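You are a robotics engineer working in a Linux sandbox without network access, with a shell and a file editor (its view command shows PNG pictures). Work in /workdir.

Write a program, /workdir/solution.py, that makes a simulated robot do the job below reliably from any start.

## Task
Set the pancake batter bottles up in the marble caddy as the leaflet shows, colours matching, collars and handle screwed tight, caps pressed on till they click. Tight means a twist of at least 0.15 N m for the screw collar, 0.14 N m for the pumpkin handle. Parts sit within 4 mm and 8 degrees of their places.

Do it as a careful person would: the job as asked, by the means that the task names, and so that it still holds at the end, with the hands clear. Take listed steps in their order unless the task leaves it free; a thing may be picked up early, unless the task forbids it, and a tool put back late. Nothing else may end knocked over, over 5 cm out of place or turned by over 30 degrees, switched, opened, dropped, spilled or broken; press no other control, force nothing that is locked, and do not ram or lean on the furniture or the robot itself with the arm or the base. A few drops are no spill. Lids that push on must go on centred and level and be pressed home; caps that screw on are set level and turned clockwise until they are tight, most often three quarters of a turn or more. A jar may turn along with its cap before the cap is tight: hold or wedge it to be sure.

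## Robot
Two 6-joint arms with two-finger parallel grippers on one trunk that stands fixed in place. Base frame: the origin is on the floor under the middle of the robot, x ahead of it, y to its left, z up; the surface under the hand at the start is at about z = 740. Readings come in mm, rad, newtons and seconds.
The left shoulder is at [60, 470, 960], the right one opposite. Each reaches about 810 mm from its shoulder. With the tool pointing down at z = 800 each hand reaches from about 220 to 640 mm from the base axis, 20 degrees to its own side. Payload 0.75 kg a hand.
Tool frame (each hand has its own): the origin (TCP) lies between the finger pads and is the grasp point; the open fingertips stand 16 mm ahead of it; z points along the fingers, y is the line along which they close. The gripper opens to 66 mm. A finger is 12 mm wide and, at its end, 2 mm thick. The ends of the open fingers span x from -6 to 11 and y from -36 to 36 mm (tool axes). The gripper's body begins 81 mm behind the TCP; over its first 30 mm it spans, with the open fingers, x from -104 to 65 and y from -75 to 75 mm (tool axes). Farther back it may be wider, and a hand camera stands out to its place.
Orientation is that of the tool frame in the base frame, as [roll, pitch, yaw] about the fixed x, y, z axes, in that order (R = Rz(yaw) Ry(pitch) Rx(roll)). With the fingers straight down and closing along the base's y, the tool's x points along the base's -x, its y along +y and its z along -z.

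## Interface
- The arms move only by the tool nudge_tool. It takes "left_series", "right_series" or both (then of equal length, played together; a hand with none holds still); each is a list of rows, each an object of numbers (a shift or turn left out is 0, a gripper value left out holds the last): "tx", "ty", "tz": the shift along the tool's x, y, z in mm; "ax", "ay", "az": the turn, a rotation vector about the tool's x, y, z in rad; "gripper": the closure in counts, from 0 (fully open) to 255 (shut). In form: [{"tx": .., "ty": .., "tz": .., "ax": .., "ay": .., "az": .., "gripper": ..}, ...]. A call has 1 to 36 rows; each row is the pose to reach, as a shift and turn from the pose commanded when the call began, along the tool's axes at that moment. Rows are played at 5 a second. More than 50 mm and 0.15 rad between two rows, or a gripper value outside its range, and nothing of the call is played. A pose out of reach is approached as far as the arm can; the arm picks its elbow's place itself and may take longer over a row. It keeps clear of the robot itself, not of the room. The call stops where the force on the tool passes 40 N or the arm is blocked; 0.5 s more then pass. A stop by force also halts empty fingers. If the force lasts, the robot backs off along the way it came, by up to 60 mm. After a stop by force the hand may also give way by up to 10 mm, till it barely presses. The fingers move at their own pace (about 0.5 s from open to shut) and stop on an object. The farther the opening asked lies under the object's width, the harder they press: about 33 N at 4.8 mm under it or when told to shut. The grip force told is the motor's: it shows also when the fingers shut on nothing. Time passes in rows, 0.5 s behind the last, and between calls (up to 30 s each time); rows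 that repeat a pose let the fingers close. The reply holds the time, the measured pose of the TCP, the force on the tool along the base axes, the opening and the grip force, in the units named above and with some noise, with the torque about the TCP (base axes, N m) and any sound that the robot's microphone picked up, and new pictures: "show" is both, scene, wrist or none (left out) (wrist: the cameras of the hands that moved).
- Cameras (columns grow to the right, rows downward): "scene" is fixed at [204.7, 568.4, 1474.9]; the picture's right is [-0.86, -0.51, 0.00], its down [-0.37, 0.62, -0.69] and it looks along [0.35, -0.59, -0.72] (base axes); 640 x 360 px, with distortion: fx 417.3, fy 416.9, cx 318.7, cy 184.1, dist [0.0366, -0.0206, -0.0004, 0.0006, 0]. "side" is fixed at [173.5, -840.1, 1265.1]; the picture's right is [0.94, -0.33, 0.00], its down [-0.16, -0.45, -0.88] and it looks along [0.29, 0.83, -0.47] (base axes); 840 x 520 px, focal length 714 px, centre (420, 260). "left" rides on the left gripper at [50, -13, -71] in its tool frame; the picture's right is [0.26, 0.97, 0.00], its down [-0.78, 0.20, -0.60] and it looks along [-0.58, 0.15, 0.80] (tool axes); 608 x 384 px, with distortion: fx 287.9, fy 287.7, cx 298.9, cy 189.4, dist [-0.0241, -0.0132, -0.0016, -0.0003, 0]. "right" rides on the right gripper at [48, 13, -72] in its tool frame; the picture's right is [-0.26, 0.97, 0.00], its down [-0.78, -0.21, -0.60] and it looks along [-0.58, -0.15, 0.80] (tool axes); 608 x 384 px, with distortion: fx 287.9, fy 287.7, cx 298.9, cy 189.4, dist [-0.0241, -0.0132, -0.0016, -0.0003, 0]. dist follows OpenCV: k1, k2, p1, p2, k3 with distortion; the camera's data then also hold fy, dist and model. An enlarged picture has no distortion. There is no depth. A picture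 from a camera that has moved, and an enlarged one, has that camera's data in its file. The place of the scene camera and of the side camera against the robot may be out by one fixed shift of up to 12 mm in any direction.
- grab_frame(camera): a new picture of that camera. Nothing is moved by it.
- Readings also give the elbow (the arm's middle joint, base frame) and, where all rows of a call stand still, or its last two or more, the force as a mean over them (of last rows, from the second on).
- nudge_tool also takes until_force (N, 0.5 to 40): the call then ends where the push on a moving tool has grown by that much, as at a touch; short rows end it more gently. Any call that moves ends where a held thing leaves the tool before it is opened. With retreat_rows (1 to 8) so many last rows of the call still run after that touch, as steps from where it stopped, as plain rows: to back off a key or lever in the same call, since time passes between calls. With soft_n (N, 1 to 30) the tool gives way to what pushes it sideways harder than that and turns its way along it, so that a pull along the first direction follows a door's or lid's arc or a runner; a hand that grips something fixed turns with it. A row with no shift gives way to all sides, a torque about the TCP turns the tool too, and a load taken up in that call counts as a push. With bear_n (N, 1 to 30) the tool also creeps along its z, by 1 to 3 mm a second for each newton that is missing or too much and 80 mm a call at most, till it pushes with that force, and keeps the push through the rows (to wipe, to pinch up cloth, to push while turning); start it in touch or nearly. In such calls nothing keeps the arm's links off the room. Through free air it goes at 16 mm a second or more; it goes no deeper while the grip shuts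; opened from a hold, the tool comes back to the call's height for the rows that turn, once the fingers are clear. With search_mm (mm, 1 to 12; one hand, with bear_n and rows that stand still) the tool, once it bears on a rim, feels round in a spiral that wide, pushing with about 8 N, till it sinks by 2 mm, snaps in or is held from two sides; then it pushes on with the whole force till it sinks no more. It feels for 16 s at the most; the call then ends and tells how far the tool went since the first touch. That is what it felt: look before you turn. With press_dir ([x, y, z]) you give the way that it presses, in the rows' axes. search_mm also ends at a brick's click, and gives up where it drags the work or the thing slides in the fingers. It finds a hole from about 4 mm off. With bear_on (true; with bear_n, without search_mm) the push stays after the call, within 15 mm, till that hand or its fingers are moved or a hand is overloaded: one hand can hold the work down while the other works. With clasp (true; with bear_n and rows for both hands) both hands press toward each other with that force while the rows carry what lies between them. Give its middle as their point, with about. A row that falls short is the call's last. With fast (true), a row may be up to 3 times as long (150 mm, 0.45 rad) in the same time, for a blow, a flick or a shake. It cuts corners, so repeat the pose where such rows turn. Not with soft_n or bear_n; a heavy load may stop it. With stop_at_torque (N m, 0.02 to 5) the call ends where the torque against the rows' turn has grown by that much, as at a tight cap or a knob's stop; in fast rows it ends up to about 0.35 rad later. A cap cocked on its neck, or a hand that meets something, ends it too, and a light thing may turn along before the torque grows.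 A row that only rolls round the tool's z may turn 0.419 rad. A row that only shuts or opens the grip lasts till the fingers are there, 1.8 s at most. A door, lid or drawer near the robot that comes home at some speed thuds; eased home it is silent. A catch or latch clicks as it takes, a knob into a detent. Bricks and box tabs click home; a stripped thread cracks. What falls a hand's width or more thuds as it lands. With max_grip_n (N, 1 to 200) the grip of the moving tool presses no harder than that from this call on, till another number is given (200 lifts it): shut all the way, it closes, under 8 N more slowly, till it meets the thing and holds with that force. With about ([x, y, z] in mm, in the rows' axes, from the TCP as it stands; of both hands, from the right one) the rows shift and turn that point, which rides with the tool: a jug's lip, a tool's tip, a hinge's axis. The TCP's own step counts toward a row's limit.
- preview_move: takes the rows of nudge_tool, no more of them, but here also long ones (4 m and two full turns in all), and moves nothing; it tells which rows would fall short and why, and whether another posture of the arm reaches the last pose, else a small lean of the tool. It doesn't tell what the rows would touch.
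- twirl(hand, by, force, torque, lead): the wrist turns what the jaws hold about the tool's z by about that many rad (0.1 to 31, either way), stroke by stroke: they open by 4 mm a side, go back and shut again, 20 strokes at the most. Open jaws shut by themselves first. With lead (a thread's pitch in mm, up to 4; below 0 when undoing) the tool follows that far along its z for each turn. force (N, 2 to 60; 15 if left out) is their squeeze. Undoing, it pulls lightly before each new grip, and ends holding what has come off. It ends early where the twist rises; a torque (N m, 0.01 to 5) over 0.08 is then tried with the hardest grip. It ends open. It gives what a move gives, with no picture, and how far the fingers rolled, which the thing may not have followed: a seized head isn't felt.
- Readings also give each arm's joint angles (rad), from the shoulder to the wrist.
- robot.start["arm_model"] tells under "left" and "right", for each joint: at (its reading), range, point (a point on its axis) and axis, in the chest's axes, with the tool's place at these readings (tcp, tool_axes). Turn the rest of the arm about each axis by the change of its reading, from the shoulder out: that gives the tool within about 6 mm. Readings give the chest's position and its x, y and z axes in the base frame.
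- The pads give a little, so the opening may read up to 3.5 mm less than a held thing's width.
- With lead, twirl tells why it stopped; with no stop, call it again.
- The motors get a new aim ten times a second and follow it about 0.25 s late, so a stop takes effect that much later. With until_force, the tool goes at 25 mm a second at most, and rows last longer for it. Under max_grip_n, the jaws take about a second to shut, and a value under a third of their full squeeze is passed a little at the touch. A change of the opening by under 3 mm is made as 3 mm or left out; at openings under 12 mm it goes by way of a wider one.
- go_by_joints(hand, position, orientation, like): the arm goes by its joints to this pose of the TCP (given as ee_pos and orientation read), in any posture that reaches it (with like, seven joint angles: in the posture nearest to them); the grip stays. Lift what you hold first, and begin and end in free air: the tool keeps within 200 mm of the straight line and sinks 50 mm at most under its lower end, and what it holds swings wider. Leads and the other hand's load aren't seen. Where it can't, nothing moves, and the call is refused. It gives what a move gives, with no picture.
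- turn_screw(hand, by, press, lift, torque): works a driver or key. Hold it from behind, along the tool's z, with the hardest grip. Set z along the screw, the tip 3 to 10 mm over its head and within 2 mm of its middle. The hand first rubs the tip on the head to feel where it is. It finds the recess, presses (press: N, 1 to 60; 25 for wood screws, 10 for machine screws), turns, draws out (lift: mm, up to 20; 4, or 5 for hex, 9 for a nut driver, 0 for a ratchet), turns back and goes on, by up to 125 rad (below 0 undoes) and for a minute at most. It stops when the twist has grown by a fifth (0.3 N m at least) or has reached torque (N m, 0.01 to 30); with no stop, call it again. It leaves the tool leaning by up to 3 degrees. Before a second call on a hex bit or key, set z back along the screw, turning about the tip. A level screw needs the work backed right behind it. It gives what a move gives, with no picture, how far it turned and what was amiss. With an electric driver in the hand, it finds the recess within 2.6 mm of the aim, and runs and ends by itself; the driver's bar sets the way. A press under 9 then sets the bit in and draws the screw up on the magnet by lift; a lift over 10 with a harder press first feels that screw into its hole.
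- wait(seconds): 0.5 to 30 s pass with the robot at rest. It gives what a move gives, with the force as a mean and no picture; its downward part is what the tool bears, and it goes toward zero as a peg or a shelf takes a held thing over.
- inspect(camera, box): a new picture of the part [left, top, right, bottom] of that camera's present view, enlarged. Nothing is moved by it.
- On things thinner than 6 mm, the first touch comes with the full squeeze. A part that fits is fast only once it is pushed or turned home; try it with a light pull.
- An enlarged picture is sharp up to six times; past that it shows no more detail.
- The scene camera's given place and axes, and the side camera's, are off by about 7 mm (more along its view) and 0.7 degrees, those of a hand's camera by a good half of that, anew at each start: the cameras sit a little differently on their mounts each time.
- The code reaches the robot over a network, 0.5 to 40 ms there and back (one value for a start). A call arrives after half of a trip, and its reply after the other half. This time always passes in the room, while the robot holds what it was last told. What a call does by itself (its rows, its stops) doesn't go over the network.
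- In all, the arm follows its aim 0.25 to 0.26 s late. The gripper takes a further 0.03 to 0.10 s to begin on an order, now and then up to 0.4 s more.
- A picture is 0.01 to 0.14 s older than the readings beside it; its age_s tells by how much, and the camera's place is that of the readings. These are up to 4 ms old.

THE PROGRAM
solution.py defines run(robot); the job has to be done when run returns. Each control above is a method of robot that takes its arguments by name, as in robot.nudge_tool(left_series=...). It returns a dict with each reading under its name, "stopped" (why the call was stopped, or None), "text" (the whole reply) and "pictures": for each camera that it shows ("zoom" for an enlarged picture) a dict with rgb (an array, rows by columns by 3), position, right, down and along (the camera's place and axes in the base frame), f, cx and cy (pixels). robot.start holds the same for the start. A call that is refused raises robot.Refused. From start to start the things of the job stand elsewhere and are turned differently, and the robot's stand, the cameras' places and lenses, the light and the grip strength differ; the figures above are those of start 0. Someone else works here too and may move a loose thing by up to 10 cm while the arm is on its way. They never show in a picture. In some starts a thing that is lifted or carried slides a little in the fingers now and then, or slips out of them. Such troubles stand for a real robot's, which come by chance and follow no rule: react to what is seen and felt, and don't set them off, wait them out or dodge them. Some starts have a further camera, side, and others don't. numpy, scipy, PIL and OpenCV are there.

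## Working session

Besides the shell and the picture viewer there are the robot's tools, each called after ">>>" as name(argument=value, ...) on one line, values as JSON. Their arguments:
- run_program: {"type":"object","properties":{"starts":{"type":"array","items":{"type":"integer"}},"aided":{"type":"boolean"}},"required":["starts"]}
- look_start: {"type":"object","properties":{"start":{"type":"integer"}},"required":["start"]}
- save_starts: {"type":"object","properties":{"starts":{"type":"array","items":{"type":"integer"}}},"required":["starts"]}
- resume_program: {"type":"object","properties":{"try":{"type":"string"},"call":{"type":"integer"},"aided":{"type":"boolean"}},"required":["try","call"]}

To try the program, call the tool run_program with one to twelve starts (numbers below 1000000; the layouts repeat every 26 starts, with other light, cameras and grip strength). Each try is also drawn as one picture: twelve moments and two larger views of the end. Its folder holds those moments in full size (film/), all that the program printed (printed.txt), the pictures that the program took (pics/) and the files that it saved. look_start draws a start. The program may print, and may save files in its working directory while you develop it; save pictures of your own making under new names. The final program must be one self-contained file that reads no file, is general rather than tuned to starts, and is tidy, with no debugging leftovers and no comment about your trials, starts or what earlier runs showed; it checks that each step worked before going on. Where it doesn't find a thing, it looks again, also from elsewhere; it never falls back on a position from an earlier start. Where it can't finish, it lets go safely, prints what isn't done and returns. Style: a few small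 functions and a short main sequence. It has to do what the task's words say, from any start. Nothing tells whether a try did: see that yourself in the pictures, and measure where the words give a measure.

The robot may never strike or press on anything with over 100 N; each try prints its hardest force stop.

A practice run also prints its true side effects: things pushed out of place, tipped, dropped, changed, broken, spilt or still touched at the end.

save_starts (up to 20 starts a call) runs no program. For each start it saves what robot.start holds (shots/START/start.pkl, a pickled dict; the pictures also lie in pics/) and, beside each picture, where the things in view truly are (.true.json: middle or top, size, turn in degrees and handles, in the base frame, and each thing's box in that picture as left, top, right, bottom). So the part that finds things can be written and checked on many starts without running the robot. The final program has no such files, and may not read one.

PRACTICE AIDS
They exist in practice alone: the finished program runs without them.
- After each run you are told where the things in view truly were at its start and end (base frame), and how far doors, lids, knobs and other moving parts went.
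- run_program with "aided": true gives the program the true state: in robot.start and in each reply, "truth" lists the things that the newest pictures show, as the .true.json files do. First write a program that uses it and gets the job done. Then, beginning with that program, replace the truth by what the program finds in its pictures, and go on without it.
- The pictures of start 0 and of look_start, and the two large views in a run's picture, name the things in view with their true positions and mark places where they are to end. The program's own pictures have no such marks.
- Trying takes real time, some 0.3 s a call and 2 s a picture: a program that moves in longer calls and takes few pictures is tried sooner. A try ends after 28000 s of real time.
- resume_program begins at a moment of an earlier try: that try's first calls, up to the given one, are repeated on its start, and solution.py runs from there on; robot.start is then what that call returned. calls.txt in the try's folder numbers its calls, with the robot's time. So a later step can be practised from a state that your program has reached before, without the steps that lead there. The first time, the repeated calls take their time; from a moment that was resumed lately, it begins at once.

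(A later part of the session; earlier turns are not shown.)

```bash
cd /workdir && wc -l src/*.py && ls runs | tail -20
```

```text
   86 src/10_geom.py
  185 src/20_arm.py
  140 src/25_shapes.py
   74 src/30_view.py
   70 src/40_calib.py
  113 src/50_fit.py
  108 src/55_find.py
  116 src/60_plan.py
  159 src/70_cell.py
  293 src/80_steps.py
   61 src/90_main.py
 1405 total
015_start7
016_start7
017_start7
019_start2
019_start3
019_start7
020_start0
020_start1
020_start11
020_start4
020_start5
020_start6
020_start8
020_start9
021_start0
021_start1
021_start15
021_start24
021_start7
021_start8
```

```bash
cd /workdir && cat src/10_geom.py src/20_arm.py src/25_shapes.py
```

```text
"""Sets up the pancake batter set: bottles, nozzles, collars, caps, then the handle.

Lengths are in mm and angles in rad, in the base frame. Poses are 4 x 4 matrices.
"""
import functools
import itertools
import re
from collections import namedtuple

import cv2
import numpy as np
from scipy.ndimage import gaussian_filter, maximum_filter
from scipy.spatial import ConvexHull, cKDTree
from scipy.spatial.transform import Rotation

TABLE = 740.0
UP = np.array([0.0, 0.0, 1.0])
DEG = np.pi / 180


class Failed(Exception):
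    """A step did not work."""


# ---------------------------------------------------------------- poses

def dot(a, b):
    return sum(a[..., i] * b[..., i] for i in range(a.shape[-1]))


def unit(v):
    return v / np.sqrt(dot(v, v))[..., None]


def shift(x=0.0, y=0.0, z=0.0):
    pose = np.eye(4)
    pose[:3, 3] = x, y, z
    return pose


def turn(axis, angle):
    """Turn about the x, y or z axis (0, 1, 2); an array of angles gives an array of poses."""
    pose = np.tile(np.eye(4), np.shape(angle) + (1, 1))
    i, j = (axis + 1) % 3, (axis + 2) % 3
    pose[..., i, i] = pose[..., j, j] = np.cos(angle)
    pose[..., j, i], pose[..., i, j] = np.sin(angle), -np.sin(angle)
    return pose


def as_pose(step):
    """The pose made of a shift and a rotation vector."""
    pose = shift(*step[:3])
    pose[:3, :3] = Rotation.from_rotvec(step[3:]).as_matrix()
    return pose


def as_step(pose):
    return np.r_[pose[:3, 3], Rotation.from_matrix(pose[:3, :3]).as_rotvec()]


def carry(pose, points):
    return points @ np.swapaxes(pose[..., :3, :3], -1, -2) + pose[..., None, :3, 3]


def between(a, b, share):
    return a @ as_pose(as_step(np.linalg.inv(a) @ b) * share)


def pointing(heading, tilt):
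    """Fingers down, leaning by tilt toward heading, closing level, the camera underneath."""
    return turn(2, heading) @ turn(1, np.pi - tilt)


def about(point, pose):
    """The motion of a pose, taken about this point."""
    return shift(*point) @ pose @ shift(*-point)


def lean(pose):
    return np.arccos(np.clip(pose[2, 2], -1, 1))


def spin(pose):
    return np.arctan2(pose[1, 0] - pose[0, 1], pose[0, 0] + pose[1, 1])


# ---------------------------------------------------------------- arms

UPPER_ARM, FOREARM, HAND_LENGTH = np.array([60.0, 0.0, 300.0]), 300.0, 199.7
JOINT_LOW = np.array([-2.9, -1.6, 0.42, -2.8, 0.2, -2.8])
JOINT_HIGH = np.array([2.9, 1.19, 2.85, 2.8, 2.05, 2.8])
STIFFNESS = np.array([43.0, 265.0, 227.0, 10.4, 37.0, 10.4])
LEAD = np.array([0.9, 0.7, 0.8, 0.9, 0.9, 0.9])
WRIST = [3, 4, 5]
ROW_KEYS = ("tx", "ty", "tz", "ax", "ay", "az")
OPEN = 66.0


def links(shoulder, q):
    """Poses of the elbow, the wrist and the tool at the joint angles q."""
    q = np.moveaxis(q, -1, 0)
    elbow = shift(*shoulder) @ turn(2, q[0]) @ turn(1, q[1]) @ shift(*UPPER_ARM)
    wrist = elbow @ turn(1, q[2]) @ shift(z=FOREARM)
    return elbow, wrist, wrist @ turn(2, q[3]) @ turn(1, q[4]) @ turn(2, q[5]) @ shift(z=HAND_LENGTH)


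def joints_for(shoulder, tool):
    """Joint angles (elbow up, wrist bent down) of tool poses; NaN where out of reach."""
    reach = tool[..., :3, 3] - HAND_LENGTH * tool[..., :3, 2] - shoulder
    span, upper = np.linalg.norm(reach, axis=-1), np.linalg.norm(UPPER_ARM)
    waist, slope = np.arctan2(reach[..., 1], reach[..., 0]), np.arccos(reach[..., 2] / span)
    with np.errstate(invalid="ignore"):
        lift = slope - np.arccos((upper ** 2 + span ** 2 - FOREARM ** 2) / (2 * upper * span))
        fore = slope + np.arccos((FOREARM ** 2 + span ** 2 - upper ** 2) / (2 * FOREARM * span))
    lift = lift - np.arctan2(UPPER_ARM[0], UPPER_ARM[2])
    m = turn(1, -fore) @ turn(2, -waist) @ tool
    return np.stack([waist, lift, fore - lift, np.arctan2(m[..., 1, 2], m[..., 0, 2]),
                     np.arccos(np.clip(m[..., 2, 2], -1, 1)), np.arctan2(m[..., 2, 1], -m[..., 2, 0])], -1)


class Arm:
    """One arm. q holds the joint angles as read, aim the commanded ones, zero the encoders' errors."""

    def __init__(self, robot, name):
        self.robot, self.name, self.side = robot, name, 1 if name == "left" else -1
        self.shoulder = np.add(robot.start["chest position"], robot.start["arm_model"][name]["point"][1])
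        self.zero, self.mount, self.stand = np.zeros(6), np.eye(4), np.eye(4)
        self.held, self.grasp, self.clicked = None, None, False
        self.read(robot.start)
        self.aim = self.q - self.sag(self.q)
        self.eye = np.linalg.inv(self.forward(self.q)) @ camera_pose(robot.start["pictures"][name])

    def forward(self, q):
        return self.stand @ links(self.shoulder, q)[2]

    def solve(self, tool):
        """The readings at which the tool truly has this pose."""
        return joints_for(self.shoulder, np.linalg.inv(self.stand) @ tool) - self.zero

    @property
    def tool(self):
        return self.forward(self.q + self.zero)

    @property
    def tip(self):
        """The foot of what is held, else the TCP, in the tool's axes."""
        return self.grasp[:3, 3] if self.held else np.zeros(3)

    def read(self, reply):
        get = lambda key: np.array(reply[f"{self.name}_{key}"], float)
        told = shift(*get("ee_pos"))
        told[:3, :3] = Rotation.from_euler("xyz", get("orientation")).as_matrix()
        coarse = np.delete(get("joint angles"), 2) * [-self.side, 1, 1, -self.side, 1, -self.side]
        step = np.r_[as_step(np.linalg.inv(self.forward(coarse)) @ self.stand @ told), np.zeros(6)]
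        weight = 1 / np.repeat([0.1, 0.001, 0.003], [3, 3, 6])
        self.q = coarse + np.linalg.lstsq(np.r_[self.jacobian(coarse), np.eye(6)] * weight[:, None], step * weight)[0]
        self.force, self.torque = get("force"), get("ft_torque")
        self.width, self.squeeze = float(get("grip_width")), float(get("finger_force"))

    def jacobian(self, q):
        """The tool's motion, in its own axes, for a turn of each joint."""
        moved = np.linalg.inv(self.forward(q)) @ self.forward(q + 1e-5 * np.eye(6))
        return np.array([as_step(m) for m in moved]).T / 1e-5

    def sag(self, q):
        """How far the joints hang off their aim under the arm's weight."""
        elbow, wrist, tool = (np.hypot(*(link[:2, 3] - self.shoulder[:2])) for link in links(self.shoulder, q))
        return np.array([0, 2.6e-5 * (elbow + wrist) + 1.0e-5 * tool, 0.007, 0, 0.004, 0])

    def slack(self, q):
        """How far the joints trail their aim by friction."""
        return np.array([0.004, 0.55 * self.sag(q)[1], 0.008, 0.003, 0.003, 0.005])

    def aims(self, path):
        """The aims that lead the joints along the path in spite of sag and friction."""
        at, lead, aims = self.q, np.zeros(6), []
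        for q in path:
            moves = np.abs(q - at) > 0.001
            at, lead = np.where(moves, q, at), np.where(moves, np.sign(q - at), lead)
            aims.append(q - self.sag(q) + LEAD * lead * self.slack(q))
        return aims

    def rows(self, aims, width=None):
        back = np.linalg.inv(self.forward(self.aim))
        grip = {} if width is None else {"gripper": round(255 * (1 - width / OPEN))}
        return [dict(zip(ROW_KEYS, as_step(back @ self.forward(aim)).tolist()), **grip) for aim in aims]

    def rest_aim(self, travel):
        """After a free move, the readings tell where the aim must lie."""
        centre, slack = self.q - self.sag(self.q), self.slack(self.q)
        lead = np.clip(self.aim - centre, -1.3 * slack, 1.3 * slack)
        self.aim = centre + np.where(np.abs(travel) > 0.01, (lead + np.sign(travel) * slack) / 2, lead)

    def play(self, aims, width=None, **options):
        """Plays the aims as rows, and tells whether a twist stopped them."""
        for i in range(0, len(aims), 36):
            reply = self.robot.nudge_tool(**{self.name + "_series": self.rows(aims[i:i + 36], width)}, **options)
            self.read(reply)
            self.clicked |= bool(re.search("heard.*(snap|click)", reply["text"]))
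            self.aim = self.q - self.sag(self.q) if reply["stopped"] else aims[i:i + 36][-1]
            if reply["stopped"]:
                if "stop_at_torque" in options and re.search("torque|twist|N m", reply["stopped"]):
                    return True
                raise Failed(f"the {self.name} arm was stopped: {reply['stopped']}")
        return False

    def sweep(self, start, goal, mm=40, rad=0.12):
        """Joint angles on the straight way from start to goal, a row apart."""
        fine = self.forward(np.linspace(start, goal, 9))
        steps = np.array([as_step(s) for s in np.linalg.inv(fine[:-1]) @ fine[1:]])
        count = 8 * max(np.linalg.norm(steps[:, :3], axis=1).max() / mm, np.linalg.norm(steps[:, 3:], axis=1).max() / rad,
                        np.abs(goal - start).max() / 1.6)
        return list(np.linspace(start, goal, int(count) + 2)[1:])

    def line(self, start, goal, mm=20):
        """Joint angles that take the tool along a straight line, a row apart."""
        step = as_step(np.linalg.inv(start) @ goal)
        count = int(max(np.linalg.norm(step[:3]) / mm, np.linalg.norm(step[3:]) / 0.1)) + 1
        path = [self.solve(between(start, goal, (i + 1) / count)) for i in range(count)]
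        if np.isnan(path).any():
            raise Failed(f"out of the {self.name} arm's reach")
        return path

    def miss(self, goal):
        """The way from the tip to where it is with the tool at the goal."""
        return (goal - self.tool)[:3] @ np.r_[self.tip, 1]

    def slopes(self):
        """How the tip shifts and turns with each joint."""
        jacobian = self.jacobian(self.q + self.zero)
        return self.tool[:3, :3] @ (jacobian[:3] + np.cross(jacobian[3:].T, self.tip).T), jacobian[3:]

    def shifted(self, move, joints):
        """The turn of these joints alone that shifts the tip by move (x, y and perhaps z) and turns the tool least."""
        step, (shifts, turns) = np.zeros(6), self.slopes()
        step[joints] = np.linalg.lstsq(np.r_[shifts[:len(move)], 5 * turns][:, joints], np.r_[move, 0, 0, 0])[0]
        return step

    def follow(self, path, width=None):
        """Moves through free air, with the fingers first set to the width if one is given."""
        before = path[-2] if len(path) > 1 else self.q
        self.play([self.aim] * (width is not None) + self.aims(path + path[-1:]), width)
        self.rest_aim(path[-1] - before)

    def move(self, goal, width=None, mm=20):
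        self.follow(self.line(self.tool, goal, mm), width)

    def settle(self, goal, across=0.5, height=2.0):
        """Brings the tip to where it is with the tool at the goal; the wrist, which sticks least, does the last of it."""
        for tries_left in range(10, 0, -1):
            miss, twist = self.miss(goal), np.linalg.norm(as_step(np.linalg.inv(self.tool) @ goal)[3:])
            if tries_left > 3 and (np.hypot(*miss[:2]) > 3 or abs(miss[2]) > height or twist > 1.3 * DEG):
                self.move(goal, mm=10)
            elif np.hypot(*miss[:2]) > across:
                self.follow([self.q + self.shifted(miss[:2], WRIST)])
            else:
                return

    def strain(self, q, force):
        """How far the aim has to lie beyond q for the tool to push down with this force."""
        torque = -force * (self.forward(q)[:3, :3] @ self.jacobian(q)[:3])[2] / 1000
        return torque / STIFFNESS

    def relax(self):
        """Takes the strain off the arm."""
        self.play(list(np.linspace(self.aim, self.q - self.sag(self.q), 3)[1:]))

    def grip(self, width, force=200):
        self.play([self.aim], width, max_grip_n=force)


# ---------------------------------------------------------------- shapes

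TONES = {"purple": (0.3, -1.0, 0.7), "green": (-0.4, 1.0, -0.6), "orange": (0.8, -0.3, -0.5), "dark": (-0.3, -0.3, -0.3)}
COLOURS = ("purple", "green", "orange")
POCKETS = {"purple": (58.0, 0.0), "green": (-29.0, -50.2), "orange": (-29.0, 50.2)}
DOTS = {"purple": (58.5, 36.8), "green": (-64.6, -35.1), "orange": (-64.6, 35.1)}

# grip: the height on its axis at which a part is gripped; width: its width there; opening: that of the fingers round it;
# past: how far the fingertips reach past its axis.
# Heights of its foot in the caddy: home in the end, loose when just set on, lip where it can catch, over all beneath it.
# rests: the leans, in degrees, at which it can come to rest on the table.
Part = namedtuple("Part", "grip width opening past home loose lip over rests")
PARTS = {"bottle": Part(98.0, 27.0, 47.0, 9.0, 8.0, 8.0, 35.0, 36.0, (0, 90)),
         "nozzle": Part(34.0, 8.0, 28.0, 5.0, 110.0, 110.0, 118.0, 118.0, (0, 104)),
         "collar": Part(15.0, 38.0, 52.0, 7.0, 96.0, 103.0, 112.0, 148.0, (0, 90, 180)),
         "cap": Part(13.0, 16.0, 36.0, 6.5, 136.3, 137.3, 148.0, 148.0, (0, 90)),
         "handle": Part(152.5, 41.0, 54.0, 8.0, 35.0, 42.0, 50.0, 50.0, (85, 95)),
         "caddy": Part(*np.zeros(8), (0,)), "block": Part(*np.zeros(8), (0,))}
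ROD_GRIPS = [PARTS["handle"]._replace(grip=grip, width=16.0, opening=30.0, past=3 + grip / 40) for grip in range(115, 30, -15)]


class Piece:
    """A convex piece of a thing; a flat one is a mark on it. tone names its colour, if it has a telling one."""

    def __init__(self, points, tone=None):
        self.points, self.tone = np.array(points, float), tone
        self.middle = self.points.mean(0)
        self.radius = np.linalg.norm(self.points - self.middle, axis=1).max()
        self.flat = np.ptp(self.points[:, 2]) < 0.01
        self.planes = None if self.flat else np.unique(ConvexHull(self.points).equations.round(4), axis=0)

    def hides(self, eye, points, margin):
        """Which of the points lie behind this piece, grown by the margin; all in its own axes."""
        start = self.planes @ np.r_[eye, 1] - margin
        slope = self.planes[:, :3] @ (points - eye).T + 1e-9
        reach = -start[:, None] / slope
        return np.where(slope < 0, reach, 0).max(0) < np.where(slope > 0, reach, 1).min(0).clip(None, 1)


def turned(*profile, at=(0.0, 0.0), sides=40):
    """Points of a turned piece from its (radius, height) pairs."""
    angle = np.arange(sides) * 2 * np.pi / sides
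    return np.concatenate([np.c_[at[0] + r * np.cos(angle), at[1] + r * np.sin(angle), np.full(sides, z)] for r, z in profile])


def square(half, corner, z, at=(0.0, 0.0)):
    points = turned((corner, z), sides=20) @ turn(2, np.pi / 20)[:3, :3]
    points[:, :2] += np.sign(points[:, :2]) * (half - corner) + at
    return points


def pieces_of(kind, colour):
    if kind == "bottle":
        return [Piece(np.r_[square(21, 5, 0), square(22, 6, 2), square(22, 6, 74), turned((14, 86))], colour),
                Piece(turned((13.5, 86), (13.5, 102))), Piece(turned((8.2, 102), (8.2, 108), (6.2, 110)))]
    if kind == "nozzle":
        return [Piece(turned((13, 0), (13, 2))), Piece(turned((10.5, 2), (10.5, 11), (6, 26))),
                Piece(turned((4, 26), (4, 37), (3, 38)))]
    if kind == "collar":
        return [Piece(turned((19, 0), (19, 18), (18, 20)), colour), Piece(turned((11.2, 20))), Piece(turned((14.5, 0)))]
    if kind == "cap":
        return [Piece(turned((8, 0), (8, 17), (6, 21)), colour)]
    if kind == "handle":
        bulge = [(20.7 * np.cos(a), 152.5 + 17.7 * np.sin(a)) for a in np.linspace(-1.25, 1.25, 9)]
        return [Piece(turned(*bulge), "orange"), Piece(turned(*((8, z) for z in range(0, 137, 34))), "dark")]
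    if kind == "block":
        return [Piece(np.r_[square(32, 5, 0), square(32, 5, 40)], "orange"), Piece(turned((8.5, 40)), "dark")]
    return [Piece(turned((99.6, 0), (99.6, 35), sides=90)), Piece(turned((3.9, 35), (3.9, 48.5), (2.7, 50))),
            *(Piece(square(22.5, 0.1, 33.8, at), "dark") for at in POCKETS.values()),
            *(Piece(turned((6, 35.5), at=at), colour) for colour, at in DOTS.items())]


class Thing:
    """A thing of the set. Its z is its own axis, from the middle of its foot. seat is its pose in the caddy, once there."""

    def __init__(self, kind, colour=None, pose=None):
        self.kind, self.colour, self.pose, self.seat = kind, colour, pose, None
        self.part, self.pieces = PARTS[kind], pieces_of(kind, colour)
        self.score, self.missed_at = 0.0, np.zeros(3)

    @property
    def points(self):
        return np.concatenate([piece.points for piece in self.pieces])

    @property
    def pivot(self):
        return self.pose[:3, 3] + self.part.grip * self.pose[:3, 2]

    def step(self, step):
        """Shifts the thing, and turns it about the point where it is gripped."""
        self.pose = about(self.pivot, as_pose(step)) @ self.pose

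    def __str__(self):
        return f"{self.colour or ''} {self.kind}".strip()


def joined(first, *rest):
    """One thing made of several that stand on each other."""
    whole = Thing(first.kind, first.colour, first.pose)
    whole.pieces += [Piece(carry(np.linalg.inv(first.pose) @ t.pose, p.points), p.tone) for t in rest for p in t.pieces]
    return whole


def solids_of(things):
    return [(piece, thing.pose) for thing in things for piece in thing.pieces if not piece.flat]


def columns(things):
    """Things as upright columns (x, y, radius, top) that hold them."""
    found = []
    for thing in things:
        for piece, pose in solids_of([thing]):
            low, high, points = piece.points.min(0), piece.points.max(0), carry(pose, piece.points)
            counts = (5, 5, 1) if thing.kind == "block" else (1, 1, 1 + int((high - low)[2] * np.sin(lean(pose)) / 15))
            middles = carry(pose, low + (high - low) * (np.array(list(np.ndindex(counts))) + 0.5) / counts)
            radius = np.linalg.norm(points[:, None, :2] - middles[:, :2], axis=2).min(1).max()
            found += [(*middle[:2], radius, points[:, 2].max()) for middle in middles]
    return np.reshape(found, (-1, 4))


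def clearance(points, blocks):
    """The least gap between each set of points and the columns."""
    gap = np.full(points.shape[:-2], 100.0)
    low, high = points.min(-2), points.max(-2)
    for x, y, radius, top in blocks:
        near = (np.maximum(low[..., :2] - (x, y), (x, y) - high[..., :2]).max(-1) < radius + 40) & (low[..., 2] < top + 40)
        if near.any():
            some = points[near]
            own = np.maximum(np.hypot(some[..., 0] - x, some[..., 1] - y) - radius, some[..., 2] - top)
            gap[near] = np.minimum(gap[near], own.min(-1))
    return gap


FINGER = Piece([(-3, 0, 16), (9, 0, 16), (-3, 2, 16), (9, 2, 16), (31, 0, -50), (31, 22, -50), (-25, 0, -50), (-25, 22, -50)])


def fingers(tool, width):
    return [(FINGER, tool @ np.diag([1, side, 1, 1]) @ shift(y=width / 2)) for side in (1, -1)]
```

```bash
cd /workdir && cat src/30_view.py src/40_calib.py src/50_fit.py src/55_find.py
```

```text
# ---------------------------------------------------------------- pictures

def camera_pose(picture):
    pose = shift(*picture["position"])
    pose[:3, :3] = Rotation.from_matrix(np.c_[picture["right"], picture["down"], picture["along"]]).as_matrix()
    return pose


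@functools.lru_cache(40)
def blurred(view, width):
    return cv2.GaussianBlur(view.rgb.astype(np.float32), (0, 0), width)


class View:
    """A picture from a hand's camera, freed of distortion."""

    def __init__(self, arm, picture, arms):
        self.arm, self.hands = arm, {a: (a.q, a.width) for a in (arm, *arms)}
        self.on_tool = np.linalg.inv(arm.forward(arm.q)) @ arm.stand @ camera_pose(picture)
        self.focal = np.array([picture["f"], picture.get("fy", picture["f"])])
        self.centre = np.array([picture["cx"], picture["cy"]])
        self.rgb, self.drift = picture["rgb"], np.zeros(3)
        self.size = np.array(self.rgb.shape[1::-1])
        if "dist" in picture:
            lens = np.r_[np.c_[np.diag(self.focal), self.centre], [[0, 0, 1]]]
            self.rgb = cv2.undistort(self.rgb, lens, np.array(picture["dist"], float))
        self.place()

    def place(self):
        """Works out where the camera and the fingers were, by the arms' calibration."""
        tools = {arm: arm.forward(q + arm.zero) for arm, (q, _) in self.hands.items()}
        self.fingers = [f for arm, (_, width) in self.hands.items() for f in fingers(tools[arm], width)]
        self.pose = shift(*self.drift) @ tools[self.arm] @ self.arm.mount @ self.on_tool
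        self.inverse, self.eye = np.linalg.inv(self.pose), self.pose[:3, 3]
        return self.pose

    def project(self, points):
        seen = carry(self.inverse, points)
        return seen[..., :2] / np.maximum(seen[..., 2:], 1.0) * self.focal + self.centre

    def rays(self, pixels):
        """Directions of pixels in the camera's axes."""
        return unit(np.c_[(pixels - self.centre) / self.focal, np.ones(len(pixels))])

    def scale(self, point):
        """Pixels to a millimetre at this point."""
        return self.focal[0] / np.linalg.norm(point - self.eye)

    def blurred(self, width):
        return blurred(self, np.exp(round(3 * np.log(width)) / 3))

    def clear(self, things=()):
        """A mask of what the hand's own fingers and these things leave free."""
        mask = np.ones(self.rgb.shape[:2], np.uint8)
        for margin, solids in ((9, self.fingers[:2]), (3, solids_of(things))):
            for piece, pose in solids:
                cv2.fillConvexPoly(mask, cv2.convexHull(self.project(carry(pose, piece.points)).astype(np.int32)), 0)
            mask = cv2.erode(mask, np.ones((2 * margin + 1,) * 2))
        return mask

    def shows(self, points, solids=()):
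        """Which points are in the picture, and behind no finger and none of the solids."""
        seen = (np.abs(self.project(points) - self.size / 2) < self.size / 2 - 5).all(-1)
        ways = unit(points - self.eye)
        for margin, group in ((1.5, self.fingers), (-0.15, solids)):
            for piece, pose in group:
                middle = pose[:3, :3] @ piece.middle + pose[:3, 3] - self.eye
                near = seen & (middle @ middle - (ways @ middle) ** 2 < (piece.radius + 3) ** 2)
                if near.any():
                    own = carry(np.linalg.inv(pose), np.r_[[self.eye], points[near]])
                    seen[near] = ~piece.hides(own[0], own[1:], margin)
        return seen


# ---------------------------------------------------------------- calibration

def features(view):
    grey = cv2.cvtColor(view.rgb, cv2.COLOR_RGB2GRAY)
    keys, words = cv2.SIFT_create(1200, contrastThreshold=0.02).detectAndCompute(grey, view.clear())
    if len(keys) < 20:
        return None
    return view.rays(np.array([key.pt for key in keys]) - 0.25), np.sqrt(words / words.sum(1, keepdims=True))


def matches(first, second):
    """The rays in which two views see the same spots."""
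    likeness = first[1] @ second[1].T
    best, gap = likeness.argmax(1), 1 - np.partition(likeness, -2, axis=1)[:, -2:]
    sure = (gap[:, 1] < 0.6 * gap[:, 0]) & (likeness.argmax(0)[best] == np.arange(len(best)))
    return np.stack([first[0][sure], second[0][best[sure]]], 1)


class Sightings:
    """Spots that two views have in common, as pairs of rays."""

    def __init__(self, views):
        found = [(i, spots) for i, spots in enumerate(map(features, views)) if spots]
        pairs = [((i, j), matches(a, b)) for (i, a), (j, b) in itertools.combinations(found, 2)]
        pairs = [(pair, rays) for pair, rays in pairs if len(rays) >= 12]
        if len(pairs) < len(views):
            raise Failed("the pictures have too little in common")
        self.views, self.rays = views, np.concatenate([rays for _, rays in pairs])
        self.index = np.concatenate([np.tile(pair, (len(rays), 1)) for pair, rays in pairs])

    def lines(self):
        poses = np.array([view.place() for view in self.views])[self.index]
        return poses[..., :3, 3], np.einsum("nvij,nvj->nvi", poses[..., :3, :3], self.rays)

    def misses(self):
        """By how many pixels the two rays of each spot miss each other."""
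        places, ways = self.lines()
        normals = np.cross(unit(places[:, :1] - places[:, 1:]), ways)
        return np.einsum("ni,ni->n", normals[:, 0], ways[:, 1]) / np.linalg.norm(normals, axis=(1, 2)) * self.views[0].focal[0]

    def points(self):
        """Where the rays meet, for the spots that were seen from well apart and have neighbours."""
        places, ways = self.lines()
        normal = np.cross(ways[:, 0], ways[:, 1])
        far = np.einsum("ni,ni->n", np.cross(places[:, 1] - places[:, 0], ways[:, 1]), normal) / (normal ** 2).sum(1)
        good = (np.abs(self.misses()) < 0.5) & (np.linalg.norm(normal, axis=1) > 0.25) & (far > 120)
        points = (places[:, 0] + far[:, None] * ways[:, 0])[good]
        points = points[np.unique(points // 6, axis=0, return_index=True)[1]]
        return points[cKDTree(points).query_ball_point(points, 20, return_length=True) >= 5]


def calibrate(arms, sightings):
    """Finds the encoders' and the camera mounts' errors that make the views agree."""
    spread = np.tile(np.repeat([0.02, 0.05, 3.0, 0.008], 3), 2)

    def misses(x):
        for arm, errors in zip(arms, (x * spread).reshape(2, 12)):
            arm.zero, arm.mount = errors[:6], as_pose(errors[6:])
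        return sightings.misses()

    x = np.zeros(24)
    for scale in np.geomspace(20, 0.3, 24):
        miss = misses(x)
        slope = np.array([misses(x + 1e-3 * e) - miss for e in np.eye(24)]) / 1e-3
        weight = 0.1 / (scale ** 2 + miss ** 2)
        x = x - np.linalg.solve(slope * weight @ slope.T + np.eye(24), slope @ (weight * miss) + x)
    if np.median(np.abs(misses(x))) > 1:
        raise Failed("the cameras can't be brought to agree")


# ---------------------------------------------------------------- fitting shapes to pictures

LEAST_SCORE = 0.25


def outline(thing, view, others=(), spacing=1.5):
    """The thing's edges as the view would show them: points, their outward normals in the picture, and tones."""
    found, solids = [], solids_of([thing, *others])
    for piece in thing.pieces:
        corners = carry(thing.pose, piece.points)
        pixels = view.project(corners)
        ring = cv2.convexHull(pixels.astype(np.float32), returnPoints=False)[:, 0]
        corners, sides = corners[np.r_[ring, ring[0]]], np.diff(pixels[np.r_[ring, ring[0]]], axis=0)
        way = np.r_[0, np.cumsum(np.linalg.norm(sides, axis=1) + 1e-6)]
        stops = np.arange(0.1, way[-1], max(spacing * view.scale(corners[0]), way[-1] / 100, 2))
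        points = np.stack([np.interp(stops, way, c) for c in corners.T], 1)
        normals = unit(sides[np.searchsorted(way, stops) - 1] + 1e-9) @ [[0, -1], [1, 0]]
        outward = piece.flat * (1 if piece.middle[2] > 1 else -1)
        found.append(np.c_[points, normals, np.tile((*TONES.get(piece.tone, (0, 0, 0)), outward), (len(stops), 1))])
    found = np.concatenate(found)
    lifted = found[:, :3] + 2 * found[:, 8:] * thing.pose[:3, 2]
    return np.split(found[view.shows(lifted, solids), :8], [3, 5], axis=1)


def contrast(picture, pixels, normals, tones):
    """How clearly an edge with these normals, and this tone inside it, runs through the pixels."""
    def rise(way):
        inner, outer = (np.add(pixels, side * way, dtype=np.float32) for side in (-0.7, 0.7))
        return cv2.remap(picture, inner, None, cv2.INTER_LINEAR) - cv2.remap(picture, outer, None, cv2.INTER_LINEAR)

    across, along, tones = rise(normals), rise(normals @ [[0, 1], [-1, 0]]), tones.astype(np.float32)
    return np.where(tones.any(-1), dot(across, tones) - 0.5 * np.abs(dot(along, tones)),
                    (np.sqrt(dot(across, across)) - np.sqrt(dot(along, along))) / 1.7)


def slopes(thing, view, points):
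    """How the points' pixels move with each of the six steps of the thing's pose."""
    axes = np.eye(3)[:, None]
    moves = np.concatenate([axes + 0 * points, np.cross(axes, points - thing.pivot)])
    return np.moveaxis(view.project(points + 1e-3 * moves) - view.project(points), 0, -1) / 1e-3


def agreement(thing, views, others=(), steps=np.zeros((1, 6)), blur=0.5):
    """How much of the thing's outline the views bear out, for each small step of its pose."""
    total, count = np.zeros(len(steps)), 15
    for view in views:
        points, normals, tones = outline(thing, view, others, 3.0)
        if len(points) > 3:
            width = max(blur * view.scale(points[0]), 0.8)
            pixels = view.project(points) + (slopes(thing, view, points) @ steps.T).transpose(2, 0, 1)
            total += np.tanh(contrast(view.blurred(width), pixels, normals, tones) * width / 6).sum(1)
            count += len(points)
    return total / count


def search(thing, views, doubt, others=()):
    """Tries many poses within the doubt, ever more finely, and keeps the one that agrees best."""
    draws = np.random.default_rng(0).normal(size=(4, 1000, 6))
    draws[:, 0] = 0
    for draw, share in zip(draws, (1.0, 0.6, 0.3, 0.15)):
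        steps = draw * share * doubt
        scores = agreement(thing, views, others, steps, max(0.3 * share * max(doubt[:3]), 0.4))
        thing.step(steps[np.argmax(scores - 0.005 * (draw ** 2).sum(1))])


def edges_near(view, pixels, normals, tones, near):
    """How far along its normal each pixel lies from an edge, and how clear that edge is."""
    scan, width = np.linspace(-2.5, 2.5, 21) * near, max(near / 3, 0.8)
    edge = contrast(view.blurred(width), pixels + scan[:, None, None] * normals, normals, tones) * width
    peak = (edge[1:-1] > edge[:-2]) & (edge[1:-1] >= edge[2:])
    clear = peak * np.tanh(edge[1:-1].clip(0) / 10) * np.exp(-0.5 * (scan[1:-1, None] / near) ** 2)
    best, each = clear.argmax(0), np.arange(len(pixels))
    low, top, high = (edge[best + i, each] for i in range(3))
    fine = np.clip((high - low) / np.maximum(4 * top - 2 * low - 2 * high, 1e-6), -1, 1)
    return scan[best + 1] + (scan[1] - scan[0]) * fine, clear[best, each]


def refine(thing, views, doubt, others=()):
    """Moves the thing's outline onto the edges nearby."""
    moved, prior = np.zeros(6), np.maximum(doubt, 1e-5) ** -2.0
    for reach in (1.2, 0.8, 0.5, 0.35, 0.3):
        normal, pull = np.diag(prior), -moved * prior
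        for view in views:
            points, normals, tones = outline(thing, view, others)
            if len(points) > 3:
                scale = view.scale(points[0])
                miss, clear = edges_near(view, view.project(points), normals, tones, max(reach * scale, 0.8))
                rows = np.einsum("ni,nij->nj", normals, slopes(thing, view, points))
                weight = clear / (1 + (0.4 * scale) ** 2)
                normal, pull = normal + rows.T * weight @ rows, pull + rows.T @ (weight * miss)
        step = np.linalg.solve(normal, pull)
        moved += step
        thing.step(step)


def fit(thing, views, doubt, others=()):
    """Fits the thing's pose to the views; doubt holds how far it may be off in each of the six steps."""
    search(thing, views, np.array(doubt), others)
    refine(thing, views, np.array(doubt), others)
    return agreement(thing, views, others)[0]


def register(view, landmark, others):
    """Shifts the view's camera so that it shows the landmark where it is known to be, if it shows enough of it."""
    known = landmark.pose
    if len(outline(landmark, view, others, 3.0)[0]) < 30:
        return
    if fit(landmark, [view], (2, 2, 1.5, 0, 0, 0), others) < LEAST_SCORE:
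        raise Failed(f"the {landmark} is not where it was")
    view.drift = (known - landmark.pose)[:3, 3]
    view.place()


# ---------------------------------------------------------------- finding things

HUES = {"purple": (0.5, 0.86), "green": (-0.45, -0.89), "orange": (0.6, -0.8)}
CELL, SURE_SCORE = 4.0, 0.38
GRID = np.stack(np.meshgrid(np.arange(180, 900, CELL), np.arange(-680, 680, CELL), indexing="ij"), -1)
LAYERS = np.array([10.0, 22.0, 35.0, 55.0, 75.0, 95.0])


def marks(view, known):
    """For each pixel: whether it has each of the colours, whether there are edges about it, whether it shows the room."""
    picture, clear = np.log(view.blurred(1.0) + 8), view.clear(known)
    chroma = picture[..., ::2] - picture[..., 1:2]
    chroma -= np.median(chroma[clear > 0], axis=0)
    least = np.maximum(0.9 * np.linalg.norm(chroma, axis=2), 0.3)
    span = cv2.morphologyEx(picture.mean(2), cv2.MORPH_GRADIENT, np.ones((5, 5)))
    busy = cv2.GaussianBlur(np.minimum(span / 0.25, 1), (0, 0), 2)
    return [(mark * clear).astype(np.float32) for mark in (*(chroma @ hue > least for hue in HUES.values()), busy, 1)]


def votes(views, known):
    """For each colour and for edges: the share of the views that show it at each place of each layer over the table."""
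    total = np.zeros((5, len(LAYERS), *GRID.shape[:2]))
    for view in views:
        found = marks(view, known)
        for i, height in enumerate(LAYERS):
            points = np.dstack([GRID, np.full(GRID.shape[:2], TABLE + height)])
            pixels = view.project(points).astype(np.float32)
            weight = 200 / np.linalg.norm(points - view.eye, axis=2)
            total[:, i] += [weight * cv2.remap(mark, pixels, None, cv2.INTER_LINEAR) for mark in found]
    return dict(zip((*HUES, "busy"), total[:4] / (total[4] + 0.3)))


def likely_spots(thing, shares, blocks):
    """The free places that look most like the thing in colour and size."""
    if thing.kind == "caddy":
        far = np.hypot(*np.mgrid[-32:33, -32:33]) * CELL
        ring = np.exp(-((far - 99) / 5) ** 2) - 0.85 * np.exp(-((far - 116) / 5) ** 2)
        score = cv2.filter2D(shares["busy"][2], -1, ring)
    elif thing.kind == "nozzle":
        share = shares["busy"][:2].mean(0)
        score = gaussian_filter(share, 3) - gaussian_filter(share, 8)
    else:
        size = np.ptp(thing.pieces[0].points[:, 0]) / CELL
        share = shares[thing.pieces[0].tone][:1 if thing.kind in ("collar", "cap") else 2].mean(0)
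        score = gaussian_filter(share ** 2, size / 4) - gaussian_filter(share ** 2, size / 1.5)
    peaks = (score == maximum_filter(score, 7)) & (score > 0)
    spots = GRID[peaks][np.argsort(-score[peaks])]
    free = clearance(np.c_[spots, np.full(len(spots), TABLE)][:, None], blocks) > 0
    return spots[free][:12]


def resting_poses(thing, spot, tilts, step):
    """The ways in which the thing may rest on the table at these leans, with its main piece over the spot."""
    for tilt in tilts:
        tipped = turn(1, tilt * DEG) @ shift(z=-thing.pieces[0].middle[2])
        period = 360 if tilt % 180 or thing.kind == "caddy" else 90 if thing.kind in ("bottle", "block") else 1
        for heading in range(0, period, step):
            yield shift(*spot, TABLE - carry(tipped, thing.points)[:, 2].min()) @ turn(2, heading * DEG) @ tipped


def resting_doubt(thing, across, up):
    """How far the pose of a resting thing may be off."""
    round_ = np.sin(lean(thing.pose)) < 0.3 and thing.kind not in ("bottle", "caddy", "block")
    tilt = 0.01 * across if thing.kind == "handle" else 0
    return across, across, up, tilt, tilt, 0 if round_ else across * min(1 / np.ptp(thing.points) * 3, 0.04)


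def best_views(views, point, count):
    """The views that show the point largest."""
    return sorted((v for v in views if v.shows(point[None])[0]), key=lambda v: -v.scale(point))[:count]


def try_spot(thing, spot, views, others):
    """The two likeliest ways in which the thing rests at the spot, each with how well the views bear it out."""
    draws, near, tried = np.random.default_rng(0).normal(size=(200, 6)), best_views(views, np.r_[spot, TABLE + 20], 6), []
    for thing.pose in resting_poses(thing, spot, thing.part.rests, 10 if thing.kind in ("caddy", "handle") else 20):
        steps = draws * resting_doubt(thing, 4, 2)
        scores = agreement(thing, near, (), steps, 2.0)
        thing.step(steps[scores.argmax()])
        tried.append((scores.max() + 0.1 * (lean(thing.pose) < 0.3), thing.pose))
    for _, thing.pose in sorted(tried, key=lambda pair: -pair[0])[:2]:
        score = fit(thing, best_views(views, thing.pivot + 20 * UP, 12), resting_doubt(thing, 3, 2), others)
        score -= 0.1 * (np.linalg.norm(thing.pose[:3, 3] - thing.missed_at) < 15)
        yield score * (clearance(carry(thing.pose, thing.pieces[0].middle[None]), columns(others)) > 0), thing.pose


def find(thing, views, shares, others):
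    """Puts the thing where the views bear it out best, if they do so anywhere."""
    found = [(0.0, shift())]
    for spot in likely_spots(thing, shares, columns(others)):
        found += try_spot(thing, spot, views, others)
        if max(score for score, _ in found) > {"nozzle": 0.45, "collar": 0.85}.get(thing.kind, 0.65):
            break
    thing.score, pose = max(found, key=lambda pair: pair[0] + 0.04 * pair[1][2, 2])
    thing.pose = pose if thing.score > SURE_SCORE else None


def clutter(shares, points, things):
    """Columns for all else on the table: what is coloured, and what has a pattern, like the leaflet."""
    coloured = np.cumprod(sum(shares[colour] for colour in HUES) > 0.6, axis=0).sum(0)
    points = np.r_[points, np.c_[GRID[coloured > 0], TABLE + 10 + LAYERS[coloured[coloured > 0] - 1]]]
    inside = ((points[:, :2] > GRID[10, 0]) & (points[:, :2] < GRID[-1, -1])).all(1) & (points[:, 2] > TABLE + 15)
    points = points[inside & (clearance(points[:, None], columns(things) + (0, 0, 10, 10)) > 0)]
    points = points[np.argsort(-points[:, 2])]
    points = points[np.unique(points[:, :2] // 12, axis=0, return_index=True)[1]]
    return np.c_[points[:, :2], np.full(len(points), 12), points[:, 2] + 5]
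```

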